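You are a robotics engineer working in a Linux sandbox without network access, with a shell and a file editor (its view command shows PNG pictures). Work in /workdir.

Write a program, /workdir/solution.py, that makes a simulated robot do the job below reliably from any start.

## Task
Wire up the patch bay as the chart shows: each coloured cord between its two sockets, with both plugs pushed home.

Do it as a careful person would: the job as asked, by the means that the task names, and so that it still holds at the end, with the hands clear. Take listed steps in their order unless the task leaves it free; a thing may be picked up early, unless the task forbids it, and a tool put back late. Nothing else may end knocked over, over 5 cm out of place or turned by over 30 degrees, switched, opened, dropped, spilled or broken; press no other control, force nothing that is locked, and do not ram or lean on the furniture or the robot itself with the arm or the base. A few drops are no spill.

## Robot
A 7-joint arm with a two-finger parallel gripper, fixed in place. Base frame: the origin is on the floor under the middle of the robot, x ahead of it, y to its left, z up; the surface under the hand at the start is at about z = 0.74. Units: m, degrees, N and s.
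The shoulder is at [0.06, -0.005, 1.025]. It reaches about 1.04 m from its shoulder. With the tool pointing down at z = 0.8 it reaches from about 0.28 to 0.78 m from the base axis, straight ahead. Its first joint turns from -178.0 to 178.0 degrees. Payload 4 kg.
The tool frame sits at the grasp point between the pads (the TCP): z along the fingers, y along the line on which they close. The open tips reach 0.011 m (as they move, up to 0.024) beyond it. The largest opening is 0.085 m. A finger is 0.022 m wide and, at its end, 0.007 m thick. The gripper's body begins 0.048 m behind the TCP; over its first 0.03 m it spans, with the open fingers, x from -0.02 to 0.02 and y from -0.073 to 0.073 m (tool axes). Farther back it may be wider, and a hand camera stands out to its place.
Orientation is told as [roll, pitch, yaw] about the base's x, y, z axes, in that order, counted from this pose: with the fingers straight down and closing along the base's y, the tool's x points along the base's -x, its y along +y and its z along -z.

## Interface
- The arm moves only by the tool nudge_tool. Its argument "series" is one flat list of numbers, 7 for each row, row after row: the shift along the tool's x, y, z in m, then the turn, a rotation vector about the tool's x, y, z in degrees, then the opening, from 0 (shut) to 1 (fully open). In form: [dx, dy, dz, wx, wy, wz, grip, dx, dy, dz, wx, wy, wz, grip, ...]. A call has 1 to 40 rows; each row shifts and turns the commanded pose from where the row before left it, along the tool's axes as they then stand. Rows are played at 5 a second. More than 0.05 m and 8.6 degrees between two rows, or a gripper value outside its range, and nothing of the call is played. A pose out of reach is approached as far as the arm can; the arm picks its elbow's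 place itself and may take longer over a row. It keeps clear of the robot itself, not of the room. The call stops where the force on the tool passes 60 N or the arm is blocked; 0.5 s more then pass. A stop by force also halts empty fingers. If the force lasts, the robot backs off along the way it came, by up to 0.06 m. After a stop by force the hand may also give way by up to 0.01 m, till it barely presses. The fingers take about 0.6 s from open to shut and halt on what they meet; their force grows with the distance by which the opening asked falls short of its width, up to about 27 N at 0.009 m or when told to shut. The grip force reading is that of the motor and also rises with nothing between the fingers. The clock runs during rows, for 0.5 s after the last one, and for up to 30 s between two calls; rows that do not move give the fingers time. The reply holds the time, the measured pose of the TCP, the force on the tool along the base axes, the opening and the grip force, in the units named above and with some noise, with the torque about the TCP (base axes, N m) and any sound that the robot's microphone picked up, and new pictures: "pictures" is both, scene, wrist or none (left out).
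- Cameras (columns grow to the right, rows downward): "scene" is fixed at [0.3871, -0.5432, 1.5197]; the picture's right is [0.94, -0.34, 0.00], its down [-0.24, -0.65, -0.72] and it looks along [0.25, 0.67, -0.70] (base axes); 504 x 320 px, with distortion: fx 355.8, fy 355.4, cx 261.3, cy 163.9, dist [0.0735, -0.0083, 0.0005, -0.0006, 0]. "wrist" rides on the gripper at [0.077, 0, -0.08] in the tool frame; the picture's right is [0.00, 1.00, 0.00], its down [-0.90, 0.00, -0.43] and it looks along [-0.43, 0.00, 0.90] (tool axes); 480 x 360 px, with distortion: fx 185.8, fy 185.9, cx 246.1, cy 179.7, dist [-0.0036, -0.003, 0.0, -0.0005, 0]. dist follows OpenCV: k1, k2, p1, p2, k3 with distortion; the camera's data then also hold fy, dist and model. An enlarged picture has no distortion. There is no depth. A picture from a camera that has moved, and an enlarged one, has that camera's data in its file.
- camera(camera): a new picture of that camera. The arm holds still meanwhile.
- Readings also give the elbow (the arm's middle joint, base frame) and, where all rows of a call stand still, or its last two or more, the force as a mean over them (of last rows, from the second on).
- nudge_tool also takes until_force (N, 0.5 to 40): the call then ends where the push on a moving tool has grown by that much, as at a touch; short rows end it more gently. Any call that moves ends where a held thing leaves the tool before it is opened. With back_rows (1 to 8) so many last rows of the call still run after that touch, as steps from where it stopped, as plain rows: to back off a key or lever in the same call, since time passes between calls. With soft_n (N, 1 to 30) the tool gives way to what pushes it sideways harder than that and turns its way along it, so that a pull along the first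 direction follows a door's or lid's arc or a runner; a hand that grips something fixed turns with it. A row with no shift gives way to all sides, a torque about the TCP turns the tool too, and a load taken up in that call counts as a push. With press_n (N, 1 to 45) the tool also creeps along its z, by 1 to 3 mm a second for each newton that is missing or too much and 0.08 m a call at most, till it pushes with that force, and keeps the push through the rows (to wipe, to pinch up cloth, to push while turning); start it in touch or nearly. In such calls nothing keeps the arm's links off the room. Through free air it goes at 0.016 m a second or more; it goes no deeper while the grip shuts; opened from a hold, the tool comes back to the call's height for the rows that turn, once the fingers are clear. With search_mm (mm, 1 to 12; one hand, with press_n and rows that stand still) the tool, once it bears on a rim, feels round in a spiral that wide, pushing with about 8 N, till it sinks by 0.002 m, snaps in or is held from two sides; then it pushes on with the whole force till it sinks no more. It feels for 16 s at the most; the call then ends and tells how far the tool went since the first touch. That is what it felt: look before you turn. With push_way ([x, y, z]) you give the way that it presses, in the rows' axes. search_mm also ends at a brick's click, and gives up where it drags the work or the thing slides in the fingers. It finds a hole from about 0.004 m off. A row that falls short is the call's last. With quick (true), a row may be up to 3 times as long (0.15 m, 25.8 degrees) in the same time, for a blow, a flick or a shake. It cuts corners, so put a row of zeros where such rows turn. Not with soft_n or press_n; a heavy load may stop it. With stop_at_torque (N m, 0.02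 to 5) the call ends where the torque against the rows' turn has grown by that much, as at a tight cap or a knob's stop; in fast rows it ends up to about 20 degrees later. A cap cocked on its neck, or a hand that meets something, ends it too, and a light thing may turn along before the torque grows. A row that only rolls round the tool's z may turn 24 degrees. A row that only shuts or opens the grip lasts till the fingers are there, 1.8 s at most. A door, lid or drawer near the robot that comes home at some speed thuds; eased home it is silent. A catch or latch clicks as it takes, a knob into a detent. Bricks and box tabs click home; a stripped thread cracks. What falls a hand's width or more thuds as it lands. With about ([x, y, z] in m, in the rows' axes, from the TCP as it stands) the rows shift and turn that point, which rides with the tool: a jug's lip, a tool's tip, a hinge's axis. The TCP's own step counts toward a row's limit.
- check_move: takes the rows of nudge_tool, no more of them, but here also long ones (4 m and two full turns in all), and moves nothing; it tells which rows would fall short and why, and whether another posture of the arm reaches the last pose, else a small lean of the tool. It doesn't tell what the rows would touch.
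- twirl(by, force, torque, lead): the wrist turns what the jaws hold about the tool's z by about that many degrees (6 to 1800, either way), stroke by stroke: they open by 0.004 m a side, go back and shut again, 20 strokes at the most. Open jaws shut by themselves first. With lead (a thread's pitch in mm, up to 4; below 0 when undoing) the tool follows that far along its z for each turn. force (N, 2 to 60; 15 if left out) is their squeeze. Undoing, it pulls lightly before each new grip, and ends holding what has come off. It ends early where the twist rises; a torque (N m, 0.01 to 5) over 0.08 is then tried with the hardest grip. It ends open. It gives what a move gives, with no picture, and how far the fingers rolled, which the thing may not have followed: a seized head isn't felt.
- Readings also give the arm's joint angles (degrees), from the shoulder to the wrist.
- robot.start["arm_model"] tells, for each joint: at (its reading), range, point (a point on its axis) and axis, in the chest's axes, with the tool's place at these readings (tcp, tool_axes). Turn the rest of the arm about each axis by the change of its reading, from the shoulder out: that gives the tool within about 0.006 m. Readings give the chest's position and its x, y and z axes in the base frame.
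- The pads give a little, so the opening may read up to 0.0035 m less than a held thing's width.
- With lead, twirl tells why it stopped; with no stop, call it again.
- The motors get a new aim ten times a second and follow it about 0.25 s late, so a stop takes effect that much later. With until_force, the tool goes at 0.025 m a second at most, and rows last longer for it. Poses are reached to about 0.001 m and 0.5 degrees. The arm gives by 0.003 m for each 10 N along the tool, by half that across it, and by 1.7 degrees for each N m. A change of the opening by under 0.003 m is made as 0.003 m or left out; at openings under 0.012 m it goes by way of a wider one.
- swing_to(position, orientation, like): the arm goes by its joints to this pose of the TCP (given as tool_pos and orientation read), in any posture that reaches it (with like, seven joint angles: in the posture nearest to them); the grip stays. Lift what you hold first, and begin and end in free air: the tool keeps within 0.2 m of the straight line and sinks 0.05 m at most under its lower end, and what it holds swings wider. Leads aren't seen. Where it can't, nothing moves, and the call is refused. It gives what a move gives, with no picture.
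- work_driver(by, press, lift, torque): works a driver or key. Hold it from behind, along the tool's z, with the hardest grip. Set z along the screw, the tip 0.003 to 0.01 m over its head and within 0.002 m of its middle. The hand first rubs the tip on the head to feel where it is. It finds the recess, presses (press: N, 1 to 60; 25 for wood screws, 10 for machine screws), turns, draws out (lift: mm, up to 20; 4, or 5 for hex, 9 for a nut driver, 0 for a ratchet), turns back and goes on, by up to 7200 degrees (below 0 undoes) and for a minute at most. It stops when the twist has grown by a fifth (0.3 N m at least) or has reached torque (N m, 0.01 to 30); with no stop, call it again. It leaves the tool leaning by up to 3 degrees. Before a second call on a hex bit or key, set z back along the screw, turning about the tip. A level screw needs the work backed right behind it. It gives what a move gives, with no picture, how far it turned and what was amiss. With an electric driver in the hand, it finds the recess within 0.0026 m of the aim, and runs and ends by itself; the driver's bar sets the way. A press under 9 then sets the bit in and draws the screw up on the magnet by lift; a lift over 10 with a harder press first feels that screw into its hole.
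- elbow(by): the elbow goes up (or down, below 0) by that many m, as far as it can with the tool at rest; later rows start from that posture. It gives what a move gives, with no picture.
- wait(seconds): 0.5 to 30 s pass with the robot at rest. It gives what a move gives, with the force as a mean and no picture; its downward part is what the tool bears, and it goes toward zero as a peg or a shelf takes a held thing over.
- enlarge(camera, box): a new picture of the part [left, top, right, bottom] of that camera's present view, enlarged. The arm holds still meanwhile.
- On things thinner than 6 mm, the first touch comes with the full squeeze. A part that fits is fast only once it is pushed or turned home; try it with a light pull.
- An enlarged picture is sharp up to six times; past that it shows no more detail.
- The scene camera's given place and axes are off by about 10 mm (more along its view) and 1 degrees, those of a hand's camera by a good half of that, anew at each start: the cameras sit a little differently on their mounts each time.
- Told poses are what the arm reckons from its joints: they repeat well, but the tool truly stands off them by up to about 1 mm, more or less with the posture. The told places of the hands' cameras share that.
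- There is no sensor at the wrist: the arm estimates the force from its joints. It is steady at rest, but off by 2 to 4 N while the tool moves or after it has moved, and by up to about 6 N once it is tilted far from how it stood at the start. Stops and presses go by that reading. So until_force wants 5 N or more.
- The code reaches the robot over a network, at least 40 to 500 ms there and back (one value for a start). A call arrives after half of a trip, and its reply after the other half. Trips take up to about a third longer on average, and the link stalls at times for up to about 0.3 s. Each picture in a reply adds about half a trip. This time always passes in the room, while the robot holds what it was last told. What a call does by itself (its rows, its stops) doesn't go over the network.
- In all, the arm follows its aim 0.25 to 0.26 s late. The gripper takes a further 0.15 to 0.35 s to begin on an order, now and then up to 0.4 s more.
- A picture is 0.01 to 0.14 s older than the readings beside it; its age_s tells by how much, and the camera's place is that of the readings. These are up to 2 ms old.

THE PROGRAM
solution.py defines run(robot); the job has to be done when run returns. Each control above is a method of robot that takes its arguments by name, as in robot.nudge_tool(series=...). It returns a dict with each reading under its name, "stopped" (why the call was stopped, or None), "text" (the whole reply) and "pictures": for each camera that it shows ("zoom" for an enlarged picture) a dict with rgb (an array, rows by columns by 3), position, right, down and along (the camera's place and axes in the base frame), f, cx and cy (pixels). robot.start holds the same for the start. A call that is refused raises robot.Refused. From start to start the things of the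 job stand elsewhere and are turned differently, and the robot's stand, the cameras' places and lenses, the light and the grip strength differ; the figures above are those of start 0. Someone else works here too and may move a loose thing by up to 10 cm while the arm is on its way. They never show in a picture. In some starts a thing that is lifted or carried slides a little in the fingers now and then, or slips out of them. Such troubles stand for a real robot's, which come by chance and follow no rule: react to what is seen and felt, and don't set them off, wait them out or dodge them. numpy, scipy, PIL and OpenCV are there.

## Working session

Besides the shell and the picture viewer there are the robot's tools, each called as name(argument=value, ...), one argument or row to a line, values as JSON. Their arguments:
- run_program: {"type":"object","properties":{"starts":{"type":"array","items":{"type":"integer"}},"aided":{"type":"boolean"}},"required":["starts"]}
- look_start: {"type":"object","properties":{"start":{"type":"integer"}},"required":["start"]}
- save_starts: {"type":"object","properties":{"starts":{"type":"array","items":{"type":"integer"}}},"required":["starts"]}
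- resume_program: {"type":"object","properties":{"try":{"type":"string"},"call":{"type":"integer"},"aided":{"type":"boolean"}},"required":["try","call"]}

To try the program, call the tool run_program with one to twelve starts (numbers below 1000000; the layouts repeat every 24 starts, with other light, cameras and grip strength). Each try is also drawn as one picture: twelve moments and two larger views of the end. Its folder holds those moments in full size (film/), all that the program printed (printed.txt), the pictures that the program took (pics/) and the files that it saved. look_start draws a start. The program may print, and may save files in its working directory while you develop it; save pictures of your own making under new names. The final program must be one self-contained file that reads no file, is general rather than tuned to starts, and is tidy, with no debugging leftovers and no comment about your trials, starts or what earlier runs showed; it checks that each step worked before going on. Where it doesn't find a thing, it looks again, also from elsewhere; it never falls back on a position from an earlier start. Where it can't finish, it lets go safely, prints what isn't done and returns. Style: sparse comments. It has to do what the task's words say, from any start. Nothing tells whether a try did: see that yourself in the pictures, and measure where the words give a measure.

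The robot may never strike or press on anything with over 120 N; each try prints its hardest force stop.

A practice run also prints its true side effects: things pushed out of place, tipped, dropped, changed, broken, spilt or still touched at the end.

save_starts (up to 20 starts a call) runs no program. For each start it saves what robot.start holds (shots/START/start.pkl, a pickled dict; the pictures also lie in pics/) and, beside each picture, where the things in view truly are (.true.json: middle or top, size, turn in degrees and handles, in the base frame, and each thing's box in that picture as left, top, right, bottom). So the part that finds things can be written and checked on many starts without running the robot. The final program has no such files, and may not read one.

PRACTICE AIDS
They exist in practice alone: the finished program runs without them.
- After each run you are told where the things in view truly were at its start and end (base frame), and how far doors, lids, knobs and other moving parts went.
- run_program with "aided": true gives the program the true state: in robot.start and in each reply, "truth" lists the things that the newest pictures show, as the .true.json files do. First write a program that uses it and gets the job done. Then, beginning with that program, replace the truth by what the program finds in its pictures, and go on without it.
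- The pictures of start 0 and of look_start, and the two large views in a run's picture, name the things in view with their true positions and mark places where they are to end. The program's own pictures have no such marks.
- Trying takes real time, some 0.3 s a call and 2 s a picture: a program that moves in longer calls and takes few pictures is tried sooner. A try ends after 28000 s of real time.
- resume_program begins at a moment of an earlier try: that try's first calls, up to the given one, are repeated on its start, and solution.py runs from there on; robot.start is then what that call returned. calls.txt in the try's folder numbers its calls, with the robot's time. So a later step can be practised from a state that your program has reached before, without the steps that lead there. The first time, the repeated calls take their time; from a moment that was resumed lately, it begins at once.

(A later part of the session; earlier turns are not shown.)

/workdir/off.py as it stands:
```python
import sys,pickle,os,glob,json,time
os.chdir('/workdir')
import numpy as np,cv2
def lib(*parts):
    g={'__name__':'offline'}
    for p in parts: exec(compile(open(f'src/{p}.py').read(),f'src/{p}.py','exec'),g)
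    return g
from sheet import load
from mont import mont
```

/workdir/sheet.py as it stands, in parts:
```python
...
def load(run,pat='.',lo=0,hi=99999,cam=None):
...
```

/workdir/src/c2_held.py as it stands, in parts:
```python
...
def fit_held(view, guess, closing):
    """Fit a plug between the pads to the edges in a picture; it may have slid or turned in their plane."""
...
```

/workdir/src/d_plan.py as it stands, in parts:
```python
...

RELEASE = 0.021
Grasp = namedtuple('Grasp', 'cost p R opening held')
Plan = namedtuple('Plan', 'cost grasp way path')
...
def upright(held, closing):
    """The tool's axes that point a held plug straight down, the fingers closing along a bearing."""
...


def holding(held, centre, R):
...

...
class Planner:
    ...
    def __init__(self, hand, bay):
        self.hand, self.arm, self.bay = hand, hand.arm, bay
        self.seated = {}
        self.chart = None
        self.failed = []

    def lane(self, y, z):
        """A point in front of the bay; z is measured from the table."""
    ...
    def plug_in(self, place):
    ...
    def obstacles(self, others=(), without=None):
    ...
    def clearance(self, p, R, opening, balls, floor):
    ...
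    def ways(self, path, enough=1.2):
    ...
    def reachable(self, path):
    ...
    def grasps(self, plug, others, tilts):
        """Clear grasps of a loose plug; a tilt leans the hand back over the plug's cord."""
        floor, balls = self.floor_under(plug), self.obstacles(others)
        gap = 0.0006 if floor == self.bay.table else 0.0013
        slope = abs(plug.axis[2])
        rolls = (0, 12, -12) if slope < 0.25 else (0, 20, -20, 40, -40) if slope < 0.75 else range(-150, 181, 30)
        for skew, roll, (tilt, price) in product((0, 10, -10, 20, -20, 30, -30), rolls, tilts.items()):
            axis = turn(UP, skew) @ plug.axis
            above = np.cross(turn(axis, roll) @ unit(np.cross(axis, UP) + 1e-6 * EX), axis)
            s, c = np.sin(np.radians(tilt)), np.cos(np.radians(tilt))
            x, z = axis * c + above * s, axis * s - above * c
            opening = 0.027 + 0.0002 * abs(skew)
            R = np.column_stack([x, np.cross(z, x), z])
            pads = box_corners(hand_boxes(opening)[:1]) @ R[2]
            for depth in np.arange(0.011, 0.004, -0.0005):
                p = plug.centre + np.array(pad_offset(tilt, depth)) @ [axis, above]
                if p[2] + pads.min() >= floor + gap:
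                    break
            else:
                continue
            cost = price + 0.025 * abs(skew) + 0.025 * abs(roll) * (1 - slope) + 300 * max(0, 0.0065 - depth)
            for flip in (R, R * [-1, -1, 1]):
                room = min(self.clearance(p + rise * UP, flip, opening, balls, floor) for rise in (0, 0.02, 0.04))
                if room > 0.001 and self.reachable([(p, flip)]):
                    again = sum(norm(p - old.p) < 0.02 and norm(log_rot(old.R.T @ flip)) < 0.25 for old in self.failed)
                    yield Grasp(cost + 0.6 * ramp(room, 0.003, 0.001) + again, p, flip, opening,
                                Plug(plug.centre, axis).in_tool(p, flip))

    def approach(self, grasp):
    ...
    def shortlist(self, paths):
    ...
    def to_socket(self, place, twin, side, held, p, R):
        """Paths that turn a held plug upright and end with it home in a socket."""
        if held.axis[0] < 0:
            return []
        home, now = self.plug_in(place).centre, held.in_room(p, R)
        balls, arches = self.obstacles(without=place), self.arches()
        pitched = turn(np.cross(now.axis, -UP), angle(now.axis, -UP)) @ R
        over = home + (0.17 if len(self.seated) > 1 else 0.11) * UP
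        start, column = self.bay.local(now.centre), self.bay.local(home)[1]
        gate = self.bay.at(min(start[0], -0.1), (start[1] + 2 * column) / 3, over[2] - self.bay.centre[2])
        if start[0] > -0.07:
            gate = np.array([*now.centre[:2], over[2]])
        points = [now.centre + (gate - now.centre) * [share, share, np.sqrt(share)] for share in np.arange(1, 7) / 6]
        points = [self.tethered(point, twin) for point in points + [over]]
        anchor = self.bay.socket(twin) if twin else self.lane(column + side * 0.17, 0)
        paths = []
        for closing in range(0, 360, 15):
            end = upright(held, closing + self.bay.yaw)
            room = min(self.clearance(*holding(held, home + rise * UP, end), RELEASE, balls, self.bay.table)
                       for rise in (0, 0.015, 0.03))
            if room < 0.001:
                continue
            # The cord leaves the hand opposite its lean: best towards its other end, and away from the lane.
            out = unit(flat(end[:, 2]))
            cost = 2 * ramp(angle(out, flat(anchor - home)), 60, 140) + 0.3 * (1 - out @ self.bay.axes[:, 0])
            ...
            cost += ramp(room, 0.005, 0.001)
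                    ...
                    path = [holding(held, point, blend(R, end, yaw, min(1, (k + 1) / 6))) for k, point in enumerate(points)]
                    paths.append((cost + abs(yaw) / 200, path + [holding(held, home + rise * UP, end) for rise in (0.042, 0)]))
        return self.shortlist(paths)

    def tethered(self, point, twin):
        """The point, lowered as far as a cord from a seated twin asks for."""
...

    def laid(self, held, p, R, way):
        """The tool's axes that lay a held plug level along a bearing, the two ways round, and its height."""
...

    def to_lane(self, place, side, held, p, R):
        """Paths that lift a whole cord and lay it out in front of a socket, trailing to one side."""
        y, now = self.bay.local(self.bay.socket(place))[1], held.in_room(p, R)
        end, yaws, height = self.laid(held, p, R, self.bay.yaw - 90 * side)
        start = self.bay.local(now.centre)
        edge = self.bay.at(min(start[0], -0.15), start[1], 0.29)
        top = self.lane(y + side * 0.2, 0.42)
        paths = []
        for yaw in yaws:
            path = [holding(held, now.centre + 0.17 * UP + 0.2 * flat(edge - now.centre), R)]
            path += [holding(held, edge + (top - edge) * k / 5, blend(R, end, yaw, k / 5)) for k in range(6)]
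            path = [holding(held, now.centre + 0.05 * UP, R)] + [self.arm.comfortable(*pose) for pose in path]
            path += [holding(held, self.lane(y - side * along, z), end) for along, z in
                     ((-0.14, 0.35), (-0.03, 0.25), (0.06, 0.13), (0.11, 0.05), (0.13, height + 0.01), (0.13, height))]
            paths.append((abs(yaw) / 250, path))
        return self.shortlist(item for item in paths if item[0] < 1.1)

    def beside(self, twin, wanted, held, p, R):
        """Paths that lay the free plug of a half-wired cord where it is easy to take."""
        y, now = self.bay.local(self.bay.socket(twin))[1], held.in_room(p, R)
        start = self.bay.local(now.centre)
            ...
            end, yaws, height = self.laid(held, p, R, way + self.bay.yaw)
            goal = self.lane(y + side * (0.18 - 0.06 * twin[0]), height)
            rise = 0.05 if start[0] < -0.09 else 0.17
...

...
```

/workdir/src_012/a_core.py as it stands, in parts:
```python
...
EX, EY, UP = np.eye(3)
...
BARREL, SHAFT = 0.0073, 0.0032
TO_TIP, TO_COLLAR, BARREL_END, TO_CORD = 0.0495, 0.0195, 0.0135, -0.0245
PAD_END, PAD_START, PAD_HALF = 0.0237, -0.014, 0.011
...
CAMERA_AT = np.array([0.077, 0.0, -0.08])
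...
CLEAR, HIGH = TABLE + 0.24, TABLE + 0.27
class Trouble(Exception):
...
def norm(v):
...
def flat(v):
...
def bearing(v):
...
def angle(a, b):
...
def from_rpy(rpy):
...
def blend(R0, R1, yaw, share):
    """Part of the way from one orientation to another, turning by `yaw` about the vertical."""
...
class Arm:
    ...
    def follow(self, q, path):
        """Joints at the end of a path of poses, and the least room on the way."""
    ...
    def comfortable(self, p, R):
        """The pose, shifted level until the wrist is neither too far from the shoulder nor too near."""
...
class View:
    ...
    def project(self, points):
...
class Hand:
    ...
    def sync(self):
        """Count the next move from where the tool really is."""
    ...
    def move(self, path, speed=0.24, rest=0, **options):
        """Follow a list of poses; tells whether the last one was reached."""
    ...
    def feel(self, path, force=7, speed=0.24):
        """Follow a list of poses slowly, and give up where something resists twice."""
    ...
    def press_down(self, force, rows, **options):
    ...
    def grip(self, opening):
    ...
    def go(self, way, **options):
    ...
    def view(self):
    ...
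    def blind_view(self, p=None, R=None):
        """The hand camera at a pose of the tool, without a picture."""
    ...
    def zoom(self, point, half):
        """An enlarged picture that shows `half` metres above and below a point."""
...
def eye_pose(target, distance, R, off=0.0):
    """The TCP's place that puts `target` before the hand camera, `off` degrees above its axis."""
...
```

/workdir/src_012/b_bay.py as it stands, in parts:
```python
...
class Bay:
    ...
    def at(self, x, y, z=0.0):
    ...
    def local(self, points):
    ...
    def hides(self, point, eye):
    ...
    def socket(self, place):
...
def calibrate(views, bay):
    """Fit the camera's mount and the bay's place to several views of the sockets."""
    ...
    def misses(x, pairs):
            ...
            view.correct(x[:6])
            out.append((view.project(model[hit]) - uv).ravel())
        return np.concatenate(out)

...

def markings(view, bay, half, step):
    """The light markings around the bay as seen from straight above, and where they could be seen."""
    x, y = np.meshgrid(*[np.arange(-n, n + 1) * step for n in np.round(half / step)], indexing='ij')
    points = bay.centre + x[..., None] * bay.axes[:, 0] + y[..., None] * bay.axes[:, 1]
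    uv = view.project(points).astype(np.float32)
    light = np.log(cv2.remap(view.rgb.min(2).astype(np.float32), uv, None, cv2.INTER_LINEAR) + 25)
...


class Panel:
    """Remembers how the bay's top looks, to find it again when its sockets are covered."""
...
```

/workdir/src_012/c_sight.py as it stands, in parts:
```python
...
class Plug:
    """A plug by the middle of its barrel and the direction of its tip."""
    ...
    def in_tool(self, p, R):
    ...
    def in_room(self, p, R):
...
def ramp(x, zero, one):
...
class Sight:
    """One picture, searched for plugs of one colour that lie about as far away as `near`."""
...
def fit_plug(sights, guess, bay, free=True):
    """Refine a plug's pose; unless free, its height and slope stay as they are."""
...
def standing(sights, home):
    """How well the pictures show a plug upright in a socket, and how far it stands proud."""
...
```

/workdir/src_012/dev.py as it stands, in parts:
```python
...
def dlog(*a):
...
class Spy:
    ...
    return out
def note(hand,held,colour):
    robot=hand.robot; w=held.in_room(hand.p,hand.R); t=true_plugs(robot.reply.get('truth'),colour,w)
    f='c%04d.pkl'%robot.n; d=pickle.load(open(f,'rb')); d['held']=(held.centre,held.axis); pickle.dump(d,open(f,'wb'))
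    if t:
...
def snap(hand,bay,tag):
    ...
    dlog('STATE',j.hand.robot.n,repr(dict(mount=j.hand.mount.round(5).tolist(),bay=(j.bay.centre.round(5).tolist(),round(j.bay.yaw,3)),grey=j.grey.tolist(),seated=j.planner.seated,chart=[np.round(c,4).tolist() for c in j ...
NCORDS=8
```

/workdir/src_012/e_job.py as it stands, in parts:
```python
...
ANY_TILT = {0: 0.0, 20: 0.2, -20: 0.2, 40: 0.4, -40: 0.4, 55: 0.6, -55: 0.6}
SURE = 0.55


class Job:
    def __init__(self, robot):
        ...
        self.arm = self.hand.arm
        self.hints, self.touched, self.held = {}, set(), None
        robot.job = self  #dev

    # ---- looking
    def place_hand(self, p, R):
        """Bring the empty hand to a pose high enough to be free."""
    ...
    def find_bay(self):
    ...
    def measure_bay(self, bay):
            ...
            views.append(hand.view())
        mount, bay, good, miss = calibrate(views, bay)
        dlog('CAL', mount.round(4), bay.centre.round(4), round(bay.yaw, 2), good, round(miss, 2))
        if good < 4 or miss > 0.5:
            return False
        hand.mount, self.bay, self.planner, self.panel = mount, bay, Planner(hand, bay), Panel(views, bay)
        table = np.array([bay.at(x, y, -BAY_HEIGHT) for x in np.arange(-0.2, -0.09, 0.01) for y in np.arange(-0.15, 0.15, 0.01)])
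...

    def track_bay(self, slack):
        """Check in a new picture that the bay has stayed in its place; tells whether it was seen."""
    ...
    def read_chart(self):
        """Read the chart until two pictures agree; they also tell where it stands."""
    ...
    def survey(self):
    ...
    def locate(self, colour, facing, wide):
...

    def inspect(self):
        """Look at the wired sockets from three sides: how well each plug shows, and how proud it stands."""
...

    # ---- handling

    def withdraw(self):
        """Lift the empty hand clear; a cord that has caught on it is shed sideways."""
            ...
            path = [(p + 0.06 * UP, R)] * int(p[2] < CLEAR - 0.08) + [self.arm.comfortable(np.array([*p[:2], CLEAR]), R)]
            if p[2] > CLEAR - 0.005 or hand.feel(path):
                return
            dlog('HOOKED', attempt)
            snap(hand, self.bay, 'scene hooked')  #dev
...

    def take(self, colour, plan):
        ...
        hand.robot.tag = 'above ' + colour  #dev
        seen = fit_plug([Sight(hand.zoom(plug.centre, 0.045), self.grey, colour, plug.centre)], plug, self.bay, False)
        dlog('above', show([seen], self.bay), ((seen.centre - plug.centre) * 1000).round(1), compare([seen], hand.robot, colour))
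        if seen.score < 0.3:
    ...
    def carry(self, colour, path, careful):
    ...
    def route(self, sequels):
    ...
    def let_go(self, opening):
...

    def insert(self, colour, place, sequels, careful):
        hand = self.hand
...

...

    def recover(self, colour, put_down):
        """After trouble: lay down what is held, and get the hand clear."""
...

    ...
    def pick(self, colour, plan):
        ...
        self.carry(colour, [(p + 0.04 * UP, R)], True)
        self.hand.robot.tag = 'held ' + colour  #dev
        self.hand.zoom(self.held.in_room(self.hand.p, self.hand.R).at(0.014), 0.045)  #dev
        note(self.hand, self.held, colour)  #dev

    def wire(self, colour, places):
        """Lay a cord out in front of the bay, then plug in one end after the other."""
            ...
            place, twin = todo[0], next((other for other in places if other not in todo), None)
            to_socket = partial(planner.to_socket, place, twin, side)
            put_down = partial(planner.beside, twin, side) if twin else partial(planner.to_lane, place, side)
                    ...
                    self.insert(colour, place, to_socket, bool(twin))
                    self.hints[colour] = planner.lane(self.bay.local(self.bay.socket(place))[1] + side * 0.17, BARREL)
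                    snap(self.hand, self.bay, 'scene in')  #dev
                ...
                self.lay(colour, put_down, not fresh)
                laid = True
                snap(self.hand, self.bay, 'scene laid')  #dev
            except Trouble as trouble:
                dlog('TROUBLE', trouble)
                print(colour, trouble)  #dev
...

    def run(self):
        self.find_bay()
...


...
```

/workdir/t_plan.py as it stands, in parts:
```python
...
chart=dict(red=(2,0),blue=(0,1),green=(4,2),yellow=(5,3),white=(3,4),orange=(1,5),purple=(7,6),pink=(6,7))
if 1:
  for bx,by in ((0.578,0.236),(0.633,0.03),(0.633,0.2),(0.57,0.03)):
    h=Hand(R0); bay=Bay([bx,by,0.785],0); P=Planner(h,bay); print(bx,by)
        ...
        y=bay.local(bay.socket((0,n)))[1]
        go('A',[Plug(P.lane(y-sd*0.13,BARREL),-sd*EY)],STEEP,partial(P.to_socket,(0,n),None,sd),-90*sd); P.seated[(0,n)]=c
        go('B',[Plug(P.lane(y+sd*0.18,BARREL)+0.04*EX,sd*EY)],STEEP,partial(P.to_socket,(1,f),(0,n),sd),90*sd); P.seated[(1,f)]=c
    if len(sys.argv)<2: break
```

```bash
cd /workdir && python3 - <<'E'
def sub(path, pairs):
    s=open(path).read()
    for a,b in pairs:
        assert s.count(a)==1,(path,a,s.count(a))
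        s=s.replace(a,b)
    open(path,'w').write(s)
def between(path,a,b,new):
    s=open(path).read(); i=s.index(a); j=s.index(b,i) if b else len(s)
    open(path,'w').write(s[:i]+new+s[j:])

sub('src/b_bay.py',[("out.append((view.project(model[hit]) - uv).ravel())","out.append((view.project(model[hit]) - uv).ravel() * views[0].f[0] / view.f[0])"),
 ("\n\n\n\ndef markings","\n\n\ndef markings")])

sub('src/d_plan.py',[
("RELEASE = 0.021\n","RELEASE, HOVER = 0.021, 0.042\nFIRST_END, SECOND_END = 0.195, 0.13\n"),
("""                    yield Grasp(cost + 0.6 * ramp(room, 0.003, 0.001) + again, p, flip, opening,
                                Plug(plug.centre, axis).in_tool(p, flip))
""","""                    blind = self.hidden(plug, p + 0.035 * UP + flip @ CAMERA_AT)
                    yield Grasp(cost + 0.6 * ramp(room, 0.003, 0.001) + again + 0.5 * blind, p, flip, opening,
                                Plug(plug.centre, axis).in_tool(p, flip))

    def hidden(self, plug, eye):
        return any(self.bay.hides(plug.at(along) - BARREL * UP, eye) for along in (-BARREL_END, BARREL_END))
"""),
("""        over = home + (0.17 if len(self.seated) > 1 else 0.11) * UP
        start, column = self.bay.local(now.centre), self.bay.local(home)[1]
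""","""        start, column = self.bay.local(now.centre), self.bay.local(home)[1]
        in_front = place[0] == 0 and start[0] <= -0.07
        over = home + (0.08 if in_front else 0.17 if len(self.seated) > 1 else 0.11) * UP
"""),
("self.lane(column + side * 0.17, 0)","self.lane(column + side * SECOND_END, 0)"),
("""            room = min(self.clearance(*holding(held, home + rise * UP, end), RELEASE, balls, self.bay.table)
                       for rise in (0, 0.015, 0.03))
""","""            room = self.room_over(*holding(held, home, end), balls)
"""),
("for rise in (0.042, 0)]))","for rise in (HOVER, 0)]))"),
("""    def tethered(self""","""    def room_over(self, p, R, balls):
        return min(self.clearance(p + rise * UP, R, RELEASE, balls, self.bay.table) for rise in (0, 0.015, 0.03))

    def shoulders(self, place, closings):
        \"\"\"Clear poses whose fingertips rest on the shoulder of a plug that is home, the most upright first.\"\"\"
        balls = self.obstacles(without=place)
        for tilt, closing in product(np.radians([90, 80, 70, 60]), closings):
            axis = np.array([np.cos(tilt), 0, np.sin(tilt)])
            held = Plug(PAD_END * UP + (BARREL_END + 0.005 / np.tan(tilt)) * axis, axis)
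            pose = holding(held, self.plug_in(place).centre, upright(held, closing))
            if self.room_over(*pose, balls) > 0 and self.reachable([pose]):
                yield pose

    def tethered(self"""),
("""        y, now = self.bay.local(self.bay.socket(place))[1], held.in_room(p, R)
        end, yaws""","""        y, now = self.bay.local(self.bay.socket(place))[1] - side * FIRST_END, held.in_room(p, R)
        end, yaws"""),
("top = self.lane(y + side * 0.2, 0.42)","top = self.lane(y + side * 0.33, 0.42)"),
("""self.lane(y - side * along, z), end) for along, z in
                     ((-0.14, 0.35), (-0.03, 0.25), (0.06, 0.13), (0.11, 0.05), (0.13, height + 0.01), (0.13, height))]""",
"""self.lane(y + side * back, z), end) for back, z in
                     ((0.27, 0.35), (0.16, 0.25), (0.07, 0.13), (0.02, 0.05), (0, height + 0.01), (0, height))]"""),
("(0.18 - 0.06 * twin[0])","(0.15 - 0.05 * twin[0])"),
])

f='src/e_job.py'
sub(f,[("SURE = 0.55\n","SURE, ENTERED = 0.55, 0.0255\n"),
("""        mount, bay, good, miss = calibrate(views, bay)
""","""        for yaw, distance in ((-90, 0.4), (0, 0.42), (90, 0.38), (90, 0.23)):
            R = from_rpy([0, -5, yaw])
            self.place_hand(*self.arm.comfortable(eye_pose(bay.centre, distance, R, 10), R))
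            views.append(hand.zoom(bay.centre, 0.19))
        mount, bay, good, miss = calibrate(views, bay)
"""),
("if good < 4 or miss","if good < 6 or miss"),
("Panel(views, bay)","Panel(views[:6], bay)"),
("""            if p[2] > CLEAR - 0.005 or hand.feel(path):
                return
""","""            if p[2] > CLEAR - 0.005 or hand.feel(path):
                return hand.sync()
"""),
("""        seen = fit_plug([Sight(hand.zoom(plug.centre, 0.045), self.grey, colour, plug.centre)], plug, self.bay, False)
        dlog(""","""        seen = Plug(plug.centre, plug.axis)
        if not self.planner.hidden(plug, hand.blind_view().origin):
            seen = fit_plug([Sight(hand.zoom(plug.centre, 0.045), self.grey, colour, plug.centre)], plug, self.bay, False)
        dlog("""),
])
between(f,"    def inspect(self):","    # ---- handling",'''    def inspect(self, places, half, yaws):
        """Look at wired sockets from several sides: how well each plug shows, and how proud it stands."""
        planner, views = self.planner, []
        for yaw in yaws:
            target = np.mean([planner.plug_in(place).centre for place in places], 0)
            R = from_rpy([0, -18, self.bay.yaw + yaw])
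            self.place_hand(*self.arm.comfortable(eye_pose(target, 0.38, R, 14), R))
            self.track_bay(0.004)
            self.hand.robot.tag = 'final'  #dev
            views.append(self.hand.zoom(target, half))
        sights = {colour: [Sight(view, self.grey, colour, target) for view in views]
                  for colour in {planner.seated[place] for place in places}}
        seen = {place: standing(sights[planner.seated[place]], planner.plug_in(place)) for place in places}
        dlog('FINAL', {place: (round(a, 2), round(b * 1000, 1)) for place, (a, b) in seen.items()})
        return seen

    def measure(self):
        """See how the plug sits between the pads; an unclear picture changes nothing."""
        hand = self.hand
        guess = self.held.in_room(hand.p, hand.R)
        seen = fit_held(hand.zoom(guess.at(0.012), 0.045), guess, hand.R[:, 1]).in_tool(hand.p, hand.R)
        dlog('measured %.2f' % seen.score, (seen.centre * 1000).round(1), round(np.degrees(np.arctan2(seen.axis[2], seen.axis[0])), 1))
        if seen.score > 0.37:
            self.held = Plug(seen.centre * [1, 0, 1], seen.axis * [1, 0, 1])
        note(hand, self.held, hand.robot.tag.split()[1])  #dev

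''')
between(f,"    def insert(self","    def recover(self",'''    def aim_at(self, place, closing):
        """The hand's pose that has the plug home in a socket, as it now sits in the fingers."""
        self.measure()
        self.hand.sync()
        home, R = holding(self.held, self.planner.plug_in(place).centre, upright(self.held, closing))
        if self.planner.room_over(home, R, self.planner.obstacles(without=place)) < -0.002:
            raise Trouble('the plug sits badly in the fingers')
        return home, R

    def insert(self, colour, place, sequels, careful):
        hand = self.hand
        hand.robot.tag = 'held ' + colour  #dev
        self.measure()
        path = self.route(sequels)
        top, closing = path[-3][0][2], bearing(path[-1][1][:, 1])
        self.carry(colour, path[:-2], careful)
        for _ in range(3):
            self.track_bay(0.003)
            hand.robot.tag = 'high ' + colour  #dev
            home, R = self.aim_at(place, closing)
            dlog('lean', round(bearing(-R[:, 2])), round(angle(R[:, 2], -UP)))
            self.carry(colour, [(np.array([*home[:2], top]), R), (home + HOVER * UP, R)], True)
            hand.robot.tag = 'hover ' + colour  #dev
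            home, R = self.aim_at(place, closing)
            snap(hand, self.bay, 'scene hover')  #dev
            hand.robot.tag = 'pushed ' + colour  #dev
            if self.enter(home, R) and self.seat(colour, place, closing):
                return
            dlog('MISSED')
            self.carry(colour, [(np.array([*hand.p[:2], top]), R)], True)
        raise Trouble('the plug did not enter its socket')

    def enter(self, home, R):
        """Bring the plug's tip into the socket, feeling round for it if it lands on the rim."""
        hand = self.hand
        hand.heard = ''
        self.hand.move([(home + HOVER * UP, R)])
        for force in (7, 12):
            if hand.p[2] - home[2] > 0.034:
                hand.move([(home + 0.014 * UP, R)], speed=0.02, until_force=force)
        dlog('touch', ((hand.p - home) * 1000).round(1))
        if hand.p[2] - home[2] < ENTERED:
            return True
        touch = hand.p
        hand.press_down(20, 20, search_mm=5)
        dlog('searched', ((hand.p - home) * 1000).round(1), hand.stopped, hand.heard)
        if 'snap' in hand.heard or hand.p[2] - home[2] < ENTERED and norm(flat(hand.p - touch)) < 0.006:
            return True
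        hand.press_down(3, 5)
        return False

    def push(self):
        """Press down ever harder till the plug snaps in, then ease off."""
        hand = self.hand
        for force in FORCES:
            if 'snap' not in hand.heard:
                hand.press_down(force, 9)
        hand.press_down(5, 6)
        return 'snap' in hand.heard

    def seat(self, colour, place, closing):
        """Push the held plug home and leave it; False if it turns out to be outside the socket."""
        hand, planner = self.hand, self.planner
        snapped = self.push() if not FORCE_SHOULDER.pop() else False  #dev
        dlog('pushed', ((self.held.in_room(hand.p, hand.R).centre - planner.plug_in(place).centre) * 1000).round(1), hand.heard)
        if not snapped:
            self.measure()
            if self.held.in_room(hand.p, hand.R).centre[2] - planner.plug_in(place).centre[2] > ENTERED:
                return False
        self.let_go(RELEASE)
        planner.seated[place] = colour
        if not snapped:
            self.unsure.add(place)
            for p, R in planner.shoulders(place, [closing]):
                if self.arm.follow(hand.q, [(p + 0.026 * UP, R), (p, R)])[1] > 2:
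                    self.press_shoulder(place, p, R)
                    break
        self.back_off()
        return True

    def press_shoulder(self, place, p, R):
        """Push a plug that stands in its socket home, the fingertips closed behind its barrel."""
        hand = self.hand
        hand.heard = ''
        if not hand.feel([(p + 0.026 * UP, R)], 10):
            return
        hand.grip(0.009)
        hand.move([(p - 0.004 * UP, R)], speed=0.02, until_force=7)
        dlog('SHOULDER touch', ((hand.p - p) * 1000).round(1), hand.width, hand.stopped)
        snap(hand, self.bay, 'scene shoulder')  #dev
        if hand.stopped and (self.push() or abs(hand.p[2] - p[2]) < 0.003 and hand.width < 0.012):
            self.unsure.discard(place)
        dlog('SHOULDER pushed', ((hand.p - p) * 1000).round(1), hand.width, hand.heard)
        hand.grip(RELEASE)

    def back_off(self):
        hand = self.hand
        hand.feel([(hand.p - 0.045 * hand.R[:, 2], hand.R)])
        self.withdraw()

    def press_again(self, place):
        """Come down on a plug that stands proud, the fingers on either side of its cord."""
        hand, planner = self.hand, self.planner
        twins = [other for other, colour in planner.seated.items() if colour == planner.seated[place] and other != place]
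        cord = bearing(self.bay.socket(twins[0]) - self.bay.socket(place)) if twins else 180
        for p, R in planner.shoulders(place, [cord + way for way in (90, -90, 65, -65, 115, -115)]):
            for way in planner.ways([self.arm.comfortable(np.array([*p[:2], HIGH]), R), (p, R)])[:1]:
                hand.opening = RELEASE
                if hand.go(way._replace(poses=way.poses[:-1])):
                    self.press_shoulder(place, p, R)
                return self.back_off()

''')
sub(f,[("        self.hand.move([(home + HOVER * UP, R)])","        hand.move([(home + HOVER * UP, R)])"),
("self.hints, self.touched, self.held = {}, set(), None","self.hints, self.touched, self.unsure, self.held = {}, set(), set(), None"),
("""        self.hand.robot.tag = 'held ' + colour  #dev
        self.hand.zoom(self.held.in_room(self.hand.p, self.hand.R).at(0.014), 0.045)  #dev
        note(self.hand, self.held, colour)  #dev
""",""),
("+ side * 0.17, BARREL)","+ side * SECOND_END, BARREL)"),
])
between(f,"    def run(self):",None,'''    def is_loose(self, colour):
        try:
            return bool(self.locate(colour, 90, True))
        except Trouble:
            return False

    def review(self):
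        """Check the wired plugs; those that have come out are forgotten, proud ones pushed again."""
        seated = self.planner.seated
        for place, (score, proud) in self.inspect(list(seated), 0.125, (-40, 0, 35)).items() if seated else []:
            if score < 0.25 or proud > 0.005:
                score, proud = self.inspect([place], 0.05, (15, -20, -55, -85))[place]
            if score < 0.25 and self.is_loose(seated[place]):
                dlog('GONE', place)
                del seated[place]
                self.unsure.discard(place)
            elif score > 0.35 and proud > 0.005 or place in self.unsure:
                dlog('PROUD', place)
                self.unsure.add(place)
                self.press_again(place)

    def undone(self):
        return [colour for colour, places in list(self.chart.items())[:NCORDS]
                if any(place not in self.planner.seated or place in self.unsure for place in places)]

    def run(self):
        self.find_bay()
        self.chart = self.read_chart()
        self.survey()
        for _ in range(3):
            for colour in self.undone():
                self.wire(colour, self.chart[colour])
            self.review()
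            if not self.undone():
                break
        snap(self.hand, self.bay, 'scene end')  #dev


def run(robot):
    robot = Spy(robot)  #dev
    job = Job(robot)
    try:
        job.run()
    except Trouble as trouble:
        print('Stopped:', trouble)
    undone = job.undone() if job.chart else ['all cords']
    print('Not done: ' + ', '.join(undone) if undone else 'All cords are wired.')
''')
sub(f,[("        robot.job = self  #dev\n","        self.chart = None\n        robot.job = self  #dev\n")])
s=open('src/dev.py').read().replace("NCORDS=8","NCORDS=2\nFORCES=(25,35,45)\nFORCE_SHOULDER=[False]*60+[True,False,False,True][::-1]\n")
s=s.replace("def note(hand,held,colour):\n    robot=hand.robot;","def note(hand,held,colour):\n    robot=hand.robot;")
open('src/dev.py','w').write(s)
E
cat > build.sh <<'E'
#!/bin/sh
cd /workdir && cat src/a_core.py src/b_bay.py src/c_sight.py src/c2_held.py src/d_plan.py src/dev.py src/e_job.py > solution.py && python3 -m py_compile solution.py && rm -rf __pycache__
E
./build.sh; python3 -m pyflakes solution.py 2>/dev/null | head
sed -i "s/y-sd\*0.13/y-sd*FIRST_END/; s/P.lane(y+sd\*0.18,BARREL)+0.04\*EX,sd\*EY/P.lane(y+sd*SECOND_END,BARREL),heading(sd*125)/" t_plan.py && time python3 t_plan.py all
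```

```text
0.578 0.236
   red fetch look  14 cost 0.44 g 0.43 tilt -20 camdir -90 zdir [-0.    0.34 -0.94] swing False end lean -90 0.2 0.5 0.1
   red A look  35 cost 0.30 g 0.00 tilt 59 camdir -90 zdir [ 0.   -0.87 -0.5 ] swing False end lean -90 0.1 0.1 0.2
   red B look  18 cost 1.41 g 0.65 tilt 53 camdir 115 zdir [-0.34  0.72 -0.6 ] swing False end lean 135 0.1 0.1 1.0
   blue fetch look  65 cost 0.22 g 0.22 tilt 0 camdir 90 zdir [ 0.  0. -1.] swing False end lean -180 0.1 0.5 0.1
   blue A look  35 cost 0.72 g 0.00 tilt 59 camdir 90 zdir [ 0.    0.87 -0.5 ] swing False end lean 105 0.1 0.1 0.6
   blue B look S 17 cost 2.95 g 1.65 tilt 46 camdir -95 zdir [-0.06 -0.72 -0.69] swing False end lean -75 0.3 0.1 1.0
   green fetch look  31 cost 0.62 g 0.22 tilt 0 camdir -90 zdir [ 0. -0. -1.] swing False end lean -180 0.1 0.5 0.3
   green A look  35 cost 1.01 g 0.25 tilt 59 camdir -100 zdir [-0.15 -0.85 -0.5 ] swing False end lean -105 0.0 0.1 0.7
   green B look  19 cost 3.74 g 0.90 tilt 53 camdir 105 zdir [-0.21  0.77 -0.6 ] swing False end lean 180 0.1 0.1 1.0
   yellow fetch look S 47 cost 1.20 g 0.43 tilt -20 camdir -90 zdir [-0.   -0.34 -0.94] swing False end lean -90 0.2 0.3 0.5
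   yellow A look  35 cost 0.58 g 0.25 tilt 59 camdir -100 zdir [-0.15 -0.85 -0.5 ] swing False end lean -105 0.1 0.1 0.2
   yellow B look  18 cost 3.54 g 0.65 tilt 53 camdir 115 zdir [-0.34  0.72 -0.6 ] swing False end lean -59 0.1 0.1 0.8
   white fetch look  7 cost 2.60 g 0.60 tilt -20 camdir 80 zdir [ 0.06  0.34 -0.94] swing False end lean 90 0.1 0.3 0.1
   white A look  34 cost 1.54 g 0.00 tilt 59 camdir 90 zdir [ 0.    0.87 -0.5 ] swing False end lean 90 0.1 0.1 0.7
   white B look  18 cost 1.38 g 0.75 tilt 59 camdir -95 zdir [-0.08 -0.86 -0.5 ] swing False end lean -90 0.2 0.1 0.4
   orange fetch look  68 cost 0.37 g 0.22 tilt 0 camdir 90 zdir [ 0.  0. -1.] swing False end lean -180 0.1 0.3 0.0
   orange A look  34 cost 1.77 g 0.25 tilt 59 camdir 100 zdir [-0.15  0.85 -0.5 ] swing False end lean 90 0.0 0.1 0.7
   orange B look S 18 cost 2.28 g 1.15 tilt 53 camdir -95 zdir [-0.07 -0.8  -0.6 ] swing False end lean -105 0.2 0.1 0.6
   purple fetch look  8 cost 1.33 g 1.21 tilt -39 camdir -110 zdir [ 0.22  0.6  -0.77] swing False end lean -90 0.1 0.4 0.1
   purple A look  35 cost 0.74 g 0.25 tilt 59 camdir -100 zdir [-0.15 -0.85 -0.5 ] swing False end lean -105 0.0 0.1 0.4
   purple B look  18 cost 3.14 g 0.65 tilt 53 camdir 115 zdir [-0.34  0.72 -0.6 ] swing False end lean -59 0.1 0.1 1.0
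   pink fetch look  56 cost 0.52 g 0.22 tilt 0 camdir -90 zdir [ 0.  0. -1.] swing False end lean -180 0.2 0.3 0.1
   pink A look  33 cost 2.01 g 0.00 tilt 59 camdir 90 zdir [ 0.    0.87 -0.5 ] swing False end lean 90 0.1 0.1 0.7
   pink B look  19 cost 1.02 g 0.50 tilt 59 camdir -105 zdir [-0.22 -0.84 -0.5 ] swing False end lean -90 0.1 0.1 0.2
0.633 0.03
   red fetch look  41 cost 0.29 g 0.22 tilt 0 camdir -90 zdir [ 0. -0. -1.] swing False end lean -180 0.1 0.3 0.1
   red A look  35 cost 0.30 g 0.00 tilt 59 camdir -90 zdir [ 0.   -0.87 -0.5 ] swing False end lean -90 0.0 0.1 0.1
   red B look  18 cost 1.59 g 0.90 tilt 46 camdir 125 zdir [-0.41  0.59 -0.69] swing False end lean 120 0.1 0.1 0.8
   blue fetch look  48 cost 0.22 g 0.22 tilt 0 camdir 90 zdir [ 0.  0. -1.] swing False end lean -180 0.1 0.4 0.1
   blue A look  35 cost 0.58 g 0.00 tilt 59 camdir 90 zdir [ 0.    0.87 -0.5 ] swing False end lean 90 0.0 0.1 0.3
   blue B look  18 cost 1.53 g 0.75 tilt 59 camdir -95 zdir [-0.08 -0.86 -0.5 ] swing False end lean -90 0.2 0.1 0.6
   green fetch look  53 cost 0.22 g 0.22 tilt 0 camdir -90 zdir [ 0. -0. -1.] swing False end lean -180 0.1 0.3 0.0
   green A look  35 cost 0.86 g 0.50 tilt 59 camdir -110 zdir [-0.3  -0.81 -0.5 ] swing False end lean -105 0.0 0.1 0.6
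   green B look  19 cost 2.75 g 0.25 tilt 59 camdir 115 zdir [-0.37  0.78 -0.5 ] swing True end lean 90 0.1 0.1 0.8
   yellow fetch look  8 cost 3.11 g 1.21 tilt -39 camdir -70 zdir [ 0.22 -0.6  -0.77] swing True end lean -90 0.2 0.3 0.6
   yellow A look  35 cost 1.62 g 0.00 tilt 59 camdir -90 zdir [ 0.   -0.87 -0.5 ] swing True end lean -90 0.1 0.1 0.9
   yellow B look S 18 cost 1.97 g 0.25 tilt 59 camdir 115 zdir [-0.37  0.78 -0.5 ] swing False end lean 90 0.2 0.1 0.8
   white fetch look  9 cost 1.16 g 0.43 tilt -20 camdir 90 zdir [-0.    0.34 -0.94] swing False end lean 90 0.0 0.3 0.3
   white A look  34 cost 1.72 g 0.25 tilt 59 camdir 100 zdir [-0.15  0.85 -0.5 ] swing False end lean 90 0.1 0.1 1.0
   white B look  18 cost 1.20 g 0.25 tilt 59 camdir -115 zdir [-0.37 -0.78 -0.5 ] swing False end lean -90 0.2 0.1 0.5
   orange fetch look S 61 cost 0.22 g 0.22 tilt 0 camdir 90 zdir [ 0.  0. -1.] swing False end lean -180 0.3 0.5 0.1
   orange A look  34 cost 1.25 g 0.25 tilt 59 camdir 100 zdir [-0.15  0.85 -0.5 ] swing False end lean 90 0.0 0.1 1.2
   orange B look  18 cost 0.84 g 0.25 tilt 59 camdir -115 zdir [-0.37 -0.78 -0.5 ] swing False end lean -105 0.3 0.1 0.2
   purple fetch look  8 cost 1.80 g 1.21 tilt -39 camdir 70 zdir [ 0.22  0.6  -0.77] swing False end lean -90 0.1 0.5 0.5
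   purple A look  35 cost 0.45 g 0.00 tilt 59 camdir -90 zdir [ 0.   -0.87 -0.5 ] swing False end lean -90 0.2 0.1 0.2
   purple B look  18 cost 2.46 g 0.25 tilt 59 camdir 115 zdir [-0.37  0.78 -0.5 ] swing False end lean 90 0.2 0.1 1.5
   pink fetch look  26 cost 0.44 g 0.43 tilt -20 camdir 90 zdir [-0.   -0.34 -0.94] swing False end lean 90 0.1 0.6 0.3
   pink A look  34 cost 1.94 g 0.00 tilt 59 camdir 90 zdir [ 0.    0.87 -0.5 ] swing False end lean 90 0.1 0.1 1.1
   pink B look  19 cost 0.98 g 0.25 tilt 59 camdir -115 zdir [-0.37 -0.78 -0.5 ] swing False end lean -105 0.2 0.1 0.4
0.633 0.2
   red fetch look  10 cost 0.44 g 0.43 tilt -20 camdir -90 zdir [-0.    0.34 -0.94] swing False end lean -90 0.2 0.4 0.1
   red A look  35 cost 0.30 g 0.00 tilt 59 camdir -90 zdir [ 0.   -0.87 -0.5 ] swing False end lean -90 0.0 0.1 0.1
   red B look  18 cost 1.65 g 0.65 tilt 53 camdir 115 zdir [-0.34  0.72 -0.6 ] swing False end lean 135 0.1 0.1 1.2
   blue fetch look  57 cost 0.43 g 0.22 tilt 0 camdir 90 zdir [ 0.  0. -1.] swing False end lean -180 0.1 0.4 0.1
   blue A look  35 cost 0.74 g 0.00 tilt 59 camdir 90 zdir [ 0.    0.87 -0.5 ] swing False end lean 119 0.0 0.1 0.3
   blue B look S 17 cost 2.78 g 1.65 tilt 46 camdir -95 zdir [-0.06 -0.72 -0.69] swing False end lean -75 0.2 0.1 0.6
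   green fetch look  31 cost 0.73 g 0.22 tilt 0 camdir -90 zdir [ 0. -0. -1.] swing False end lean -180 0.1 0.3 0.1
   green A look  35 cost 0.40 g 0.00 tilt 59 camdir -90 zdir [ 0.   -0.87 -0.5 ] swing False end lean -90 0.0 0.1 0.1
   green B look  19 cost 4.05 g 0.25 tilt 59 camdir 115 zdir [-0.37  0.78 -0.5 ] swing True end lean 180 0.1 0.1 0.9
   yellow fetch look  18 cost 3.11 g 1.21 tilt -39 camdir -70 zdir [ 0.22 -0.6  -0.77] swing True end lean -90 0.2 0.3 0.6
   yellow A look  35 cost 1.56 g 0.00 tilt 59 camdir -90 zdir [ 0.   -0.87 -0.5 ] swing True end lean -90 0.1 0.1 0.8
   yellow B look  18 cost 4.03 g 0.65 tilt 53 camdir 115 zdir [-0.34  0.72 -0.6 ] swing False end lean -150 0.1 0.1 1.1
   white fetch look  3 None 0.1 0.3 0.0
   white A look  34 cost 1.61 g 0.00 tilt 59 camdir 90 zdir [ 0.    0.87 -0.5 ] swing False end lean 90 0.0 0.1 0.7
   white B look S 18 cost 1.61 g 0.75 tilt 59 camdir -95 zdir [-0.08 -0.86 -0.5 ] swing False end lean -90 0.2 0.1 0.6
   orange fetch look  67 cost 0.51 g 0.22 tilt 0 camdir 90 zdir [ 0.  0. -1.] swing False end lean -180 0.1 0.3 0.0
   orange A look  34 cost 2.72 g 0.00 tilt 59 camdir 90 zdir [ 0.    0.87 -0.5 ] swing False end lean 180 0.0 0.1 0.7
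   orange B look S 18 cost 2.08 g 1.15 tilt 53 camdir -95 zdir [-0.07 -0.8  -0.6 ] swing False end lean -105 0.1 0.1 0.6
   purple fetch look  6 cost 2.05 g 1.86 tilt -40 camdir -120 zdir [ 0.32  0.56 -0.77] swing False end lean -90 0.0 0.3 0.3
   purple A look  35 cost 0.38 g 0.00 tilt 59 camdir -90 zdir [ 0.   -0.87 -0.5 ] swing False end lean -90 0.0 0.1 0.1
   purple B look  18 cost 3.48 g 0.25 tilt 59 camdir 115 zdir [-0.37  0.78 -0.5 ] swing True end lean 90 0.1 0.1 0.9
   pink fetch look  46 cost 0.22 g 0.22 tilt 0 camdir 90 zdir [ 0.  0. -1.] swing False end lean -180 0.0 0.3 0.0
   pink A look  34 cost 2.27 g 0.25 tilt 59 camdir 100 zdir [-0.15  0.85 -0.5 ] swing False end lean 90 0.0 0.1 0.7
   pink B look  19 cost 1.01 g 0.25 tilt 59 camdir -115 zdir [-0.37 -0.78 -0.5 ] swing False end lean -90 0.2 0.1 0.2
0.57 0.03
   red fetch look  55 cost 0.22 g 0.22 tilt 0 camdir -90 zdir [ 0. -0. -1.] swing False end lean -180 0.1 0.3 0.0
   red A look  31 cost 0.86 g 0.50 tilt 59 camdir -110 zdir [-0.3  -0.81 -0.5 ] swing False end lean -105 0.0 0.1 0.6
   red B look  18 cost 1.30 g 0.90 tilt 53 camdir 105 zdir [-0.21  0.77 -0.6 ] swing False end lean 105 0.1 0.1 0.5
   blue fetch look  58 cost 0.22 g 0.22 tilt 0 camdir 90 zdir [ 0.  0. -1.] swing False end lean -180 0.0 0.3 0.0
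   blue A look  35 cost 0.34 g 0.00 tilt 59 camdir 90 zdir [ 0.    0.87 -0.5 ] swing False end lean 90 0.0 0.1 0.1
   blue B look  18 cost 2.13 g 0.65 tilt 53 camdir -115 zdir [-0.34 -0.72 -0.6 ] swing False end lean -90 0.1 0.1 0.8
   green fetch look  58 cost 0.22 g 0.22 tilt 0 camdir -90 zdir [ 0. -0. -1.] swing False end lean -180 0.1 0.3 0.1
   green A look  30 cost 1.20 g 0.75 tilt 59 camdir -119 zdir [-0.43 -0.75 -0.5 ] swing False end lean -105 0.0 0.1 0.8
   green B look  19 cost 2.75 g 0.25 tilt 59 camdir 115 zdir [-0.37  0.78 -0.5 ] swing True end lean 90 0.1 0.1 0.8
   yellow fetch look  27 cost 2.35 g 0.43 tilt -20 camdir -90 zdir [-0.   -0.34 -0.94] swing True end lean -90 0.2 0.3 0.9
   yellow A look  30 cost 0.58 g 0.25 tilt 59 camdir -100 zdir [-0.15 -0.85 -0.5 ] swing False end lean -105 0.1 0.1 0.3
   yellow B look  18 cost 1.87 g 0.25 tilt 59 camdir 115 zdir [-0.37  0.78 -0.5 ] swing False end lean 90 0.1 0.1 0.8
   white fetch look  42 cost 0.94 g 0.22 tilt 0 camdir 90 zdir [ 0. -0. -1.] swing False end lean -180 0.0 0.3 0.6
   white A look  29 cost 1.39 g 0.00 tilt 59 camdir 90 zdir [ 0.    0.87 -0.5 ] swing False end lean 90 0.1 0.1 0.6
   white B look  18 cost 1.05 g 0.25 tilt 59 camdir -115 zdir [-0.37 -0.78 -0.5 ] swing False end lean -90 0.1 0.1 0.2
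   orange fetch look  66 cost 0.37 g 0.22 tilt 0 camdir 90 zdir [ 0.  0. -1.] swing False end lean -180 0.2 0.3 0.0
   orange A look  31 cost 1.25 g 0.25 tilt 59 camdir 100 zdir [-0.15  0.85 -0.5 ] swing False end lean 90 0.0 0.1 0.7
   orange B look  18 cost 0.84 g 0.25 tilt 59 camdir -115 zdir [-0.37 -0.78 -0.5 ] swing False end lean -105 0.1 0.1 0.2
   purple fetch look  12 cost 0.66 g 0.60 tilt -20 camdir -100 zdir [ 0.06  0.34 -0.94] swing False end lean -90 0.0 0.3 0.2
   purple A look  30 cost 0.58 g 0.25 tilt 59 camdir -100 zdir [-0.15 -0.85 -0.5 ] swing False end lean -105 0.0 0.1 0.4
   purple B look  18 cost 2.31 g 0.25 tilt 59 camdir 115 zdir [-0.37  0.78 -0.5 ] swing False end lean 90 0.1 0.1 0.8
   pink fetch look  47 cost 0.22 g 0.22 tilt 0 camdir 90 zdir [ 0.  0. -1.] swing False end lean -180 0.1 0.3 0.1
   pink A look  29 cost 1.94 g 0.00 tilt 59 camdir 90 zdir [ 0.    0.87 -0.5 ] swing False end lean 90 0.0 0.1 0.7
   pink B look  19 cost 0.85 g 0.25 tilt 59 camdir -115 zdir [-0.37 -0.78 -0.5 ] swing False end lean -90 0.1 0.1 0.2
real	1m13.645s
user	1m13.726s
sys	0m0.072s
```

```bash
cd /workdir && cat > ed.py <<'E'
def sub(path, pairs):
    s=open(path).read()
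    for a,b in pairs:
        assert s.count(a)==1,(path,a,s.count(a))
        s=s.replace(a,b)
    open(path,'w').write(s)
def between(path,a,b,new):
    s=open(path).read(); i=s.index(a); j=s.index(b,i) if b else len(s)
    open(path,'w').write(s[:i]+new+s[j:])
E
python3 - <<'E'
from ed import *
between('src/d_plan.py',"    def to_lane(","    def beside(",'''    def to_lane(self, place, side, held, p, R):
        """Paths that lift a whole cord and lay it out in front of a socket, its second end to one side."""
        column, now = self.bay.local(self.bay.socket(place))[1], held.in_room(p, R)
        start = self.bay.local(now.centre)
        edge = self.bay.at(min(start[0], -0.15), start[1], 0.29)
        paths = []
        for trail, out, price in ((side, FIRST_END, 0), (-side, SECOND_END, 0.3)):
            y = column - trail * out
            end, yaws, height = self.laid(held, p, R, self.bay.yaw - 90 * trail)
            top = self.lane(y + trail * 0.33, 0.42)
            for yaw in filter(lambda yaw: abs(yaw) < 275, yaws):
                path = [holding(held, now.centre + 0.17 * UP + 0.2 * flat(edge - now.centre), R)]
                path += [holding(held, edge + (top - edge) * k / 5, blend(R, end, yaw, k / 5)) for k in range(6)]
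                path = [holding(held, now.centre + 0.05 * UP, R)] + [self.arm.comfortable(*pose) for pose in path]
                path += [holding(held, self.lane(y + trail * back, z), end) for back, z in
                         ((0.27, 0.35), (0.16, 0.25), (0.07, 0.13), (0.02, 0.05), (0, height + 0.01), (0, height))]
                paths.append((price + abs(yaw) / 250, path))
        return self.shortlist(paths)

''')
sub('src/e_job.py',[("""                laid = True
""","""                laid = True
                if not twin:
                    self.hints[colour] = planner.lane(column - side * FIRST_END, BARREL)
"""),
("planner.lane(self.bay.local(self.bay.socket(place))[1] + side * SECOND_END, BARREL)","planner.lane(column + side * SECOND_END, BARREL)"),
("            to_socket = partial(","            column = self.bay.local(self.bay.socket(place))[1]\n            to_socket = partial("),
])
E
sed -i 's/for bx,by in ((0.578,0.236),(0.633,0.03),(0.633,0.2),(0.57,0.03))/for bx,by in ((0.635,0.24),(0.635,0.03),(0.633,0.2),(0.57,0.03),(0.6,0.24))/' t_plan.py; python3 t_plan.py all | grep -E "fetch|None|^0"; python3 - <<'E'
import json,glob,numpy as np
for s in range(24):
    try: t=json.load(open(glob.glob(f'/workdir/shots/{s}/**/*scene*.true.json',recursive=True)[0]))
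    except Exception as e: continue
    t=t if isinstance(t,list) else t.get('things',t)
    print(s,[(x['name'][:9],np.round(x.get('centre',x.get('top',x.get('middle'))),3).tolist()[:2]) for x in t if 'bay' in x['name']],end=' ')
E
```

```text
0.635 0.24
   red fetch look  8 cost 0.73 g 0.60 tilt -20 camdir -100 zdir [ 0.06  0.34 -0.94] swing False end lean -90 0.2 0.4 0.2
   blue fetch look  57 cost 0.60 g 0.22 tilt 0 camdir 90 zdir [ 0.  0. -1.] swing False end lean -180 0.1 0.3 0.2
   blue B look S 12 None 0.2 0.1 0.4
   green fetch look  23 cost 0.44 g 0.43 tilt -20 camdir -90 zdir [-0.    0.34 -0.94] swing False end lean -90 0.1 0.3 0.1
   yellow fetch look  14 cost 1.96 g 1.21 tilt -39 camdir -70 zdir [ 0.22 -0.6  -0.77] swing False end lean 90 0.1 0.3 0.6
   white fetch look  3 cost 1.55 g 1.21 tilt -40 camdir 80 zdir [ 0.11  0.63 -0.77] swing False end lean -90 0.1 0.3 0.1
   orange fetch look  67 cost 0.61 g 0.22 tilt 0 camdir 90 zdir [ 0.  0. -1.] swing False end lean -180 0.1 0.3 0.2
   purple fetch look  4 cost 2.63 g 1.35 tilt -55 camdir 70 zdir [ 0.28  0.77 -0.57] swing True end lean -90 0.0 0.3 0.2
   pink fetch look  44 cost 0.22 g 0.22 tilt 0 camdir 90 zdir [ 0.  0. -1.] swing False end lean -180 0.0 0.3 0.1
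0.635 0.03
   red fetch look  41 cost 0.30 g 0.22 tilt 0 camdir -90 zdir [ 0. -0. -1.] swing False end lean -180 0.1 0.3 0.1
   blue fetch look  48 cost 0.23 g 0.22 tilt 0 camdir 90 zdir [ 0.  0. -1.] swing False end lean -180 0.1 0.3 0.1
   green fetch look  53 cost 0.22 g 0.22 tilt 0 camdir -90 zdir [ 0. -0. -1.] swing False end lean -180 0.1 0.3 0.1
   yellow fetch look  8 cost 1.68 g 1.21 tilt -39 camdir -70 zdir [ 0.22 -0.6  -0.77] swing False end lean 90 0.2 0.3 0.3
   white fetch look  9 cost 0.79 g 0.43 tilt -20 camdir 90 zdir [-0.    0.34 -0.94] swing False end lean -90 0.0 0.3 0.1
   orange fetch look S 61 cost 0.22 g 0.22 tilt 0 camdir 90 zdir [ 0.  0. -1.] swing False end lean -180 0.2 0.3 0.1
   purple fetch look  8 cost 1.80 g 1.21 tilt -39 camdir 70 zdir [ 0.22  0.6  -0.77] swing False end lean -90 0.0 0.3 0.3
   pink fetch look  26 cost 0.44 g 0.43 tilt -20 camdir 90 zdir [-0.   -0.34 -0.94] swing False end lean 90 0.0 0.3 0.2
0.633 0.2
   red fetch look  10 cost 0.44 g 0.43 tilt -20 camdir -90 zdir [-0.    0.34 -0.94] swing False end lean -90 0.1 0.3 0.1
   blue fetch look  57 cost 0.43 g 0.22 tilt 0 camdir 90 zdir [ 0.  0. -1.] swing False end lean -180 0.1 0.3 0.1
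   green fetch look  31 cost 0.73 g 0.22 tilt 0 camdir -90 zdir [ 0. -0. -1.] swing False end lean -180 0.1 0.3 0.1
   yellow fetch look  18 cost 1.82 g 1.21 tilt -39 camdir -70 zdir [ 0.22 -0.6  -0.77] swing False end lean 90 0.2 0.3 0.7
   white fetch look  3 cost 1.57 g 1.21 tilt -40 camdir 80 zdir [ 0.11  0.63 -0.77] swing False end lean -90 0.1 0.3 0.1
   orange fetch look  67 cost 0.51 g 0.22 tilt 0 camdir 90 zdir [ 0.  0. -1.] swing False end lean -180 0.1 0.3 0.1
   purple fetch look  6 cost 2.05 g 1.86 tilt -40 camdir -120 zdir [ 0.32  0.56 -0.77] swing False end lean -90 0.0 0.3 0.3
   pink fetch look  46 cost 0.22 g 0.22 tilt 0 camdir 90 zdir [ 0.  0. -1.] swing False end lean -180 0.0 0.3 0.1
0.57 0.03
   red fetch look  55 cost 0.22 g 0.22 tilt 0 camdir -90 zdir [ 0. -0. -1.] swing False end lean -180 0.1 0.3 0.1
   blue fetch look  58 cost 0.22 g 0.22 tilt 0 camdir 90 zdir [ 0.  0. -1.] swing False end lean -180 0.0 0.3 0.1
   green fetch look  58 cost 0.22 g 0.22 tilt 0 camdir -90 zdir [ 0. -0. -1.] swing False end lean -180 0.1 0.3 0.1
   yellow fetch look  27 cost 0.89 g 0.43 tilt -20 camdir -90 zdir [-0.   -0.34 -0.94] swing False end lean 90 0.2 0.3 0.4
   white fetch look  42 cost 0.52 g 0.22 tilt 0 camdir 90 zdir [ 0. -0. -1.] swing False end lean -180 0.0 0.3 0.2
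   orange fetch look  66 cost 0.37 g 0.22 tilt 0 camdir 90 zdir [ 0.  0. -1.] swing False end lean -180 0.1 0.3 0.1
   purple fetch look  12 cost 0.85 g 0.43 tilt -20 camdir -90 zdir [-0.    0.34 -0.94] swing False end lean -90 0.0 0.3 0.1
   pink fetch look  47 cost 0.22 g 0.22 tilt 0 camdir 90 zdir [ 0.  0. -1.] swing False end lean -180 0.1 0.3 0.1
0.6 0.24
   red fetch look  12 cost 0.44 g 0.43 tilt -20 camdir -90 zdir [-0.    0.34 -0.94] swing False end lean -90 0.1 0.3 0.0
   blue fetch look  64 cost 0.29 g 0.22 tilt 0 camdir 90 zdir [ 0.  0. -1.] swing False end lean -180 0.1 0.3 0.1
   green fetch look  31 cost 0.44 g 0.43 tilt -20 camdir -90 zdir [-0.    0.34 -0.94] swing False end lean -90 0.1 0.3 0.2
   yellow fetch look S 35 cost 1.14 g 0.60 tilt -20 camdir -80 zdir [ 0.06 -0.34 -0.94] swing False end lean 90 0.2 0.3 0.7
   white fetch look  3 cost 1.67 g 1.21 tilt -40 camdir 80 zdir [ 0.11  0.63 -0.77] swing False end lean -90 0.1 0.3 0.1
   orange fetch look  68 cost 0.37 g 0.22 tilt 0 camdir 90 zdir [ 0.  0. -1.] swing False end lean -180 0.1 0.3 0.0
   purple fetch look  6 cost 1.76 g 1.21 tilt -39 camdir -110 zdir [ 0.22  0.6  -0.77] swing False end lean -90 0.0 0.4 0.2
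   pink fetch look  52 cost 0.22 g 0.22 tilt 0 camdir 90 zdir [ 0.  0. -1.] swing False end lean -180 0.0 0.3 0.1
0 [] 1 [] 2 [] 3 [] 4 [] 5 [] 6 [] 7 [] 8 [] 9 [] 10 [] 11 [] 12 [] 13 [] 14 [] 15 [] 16 [] 17 [] 18 [] 19 [] 20 [] 21 [] 22 [] 23 [] 
```

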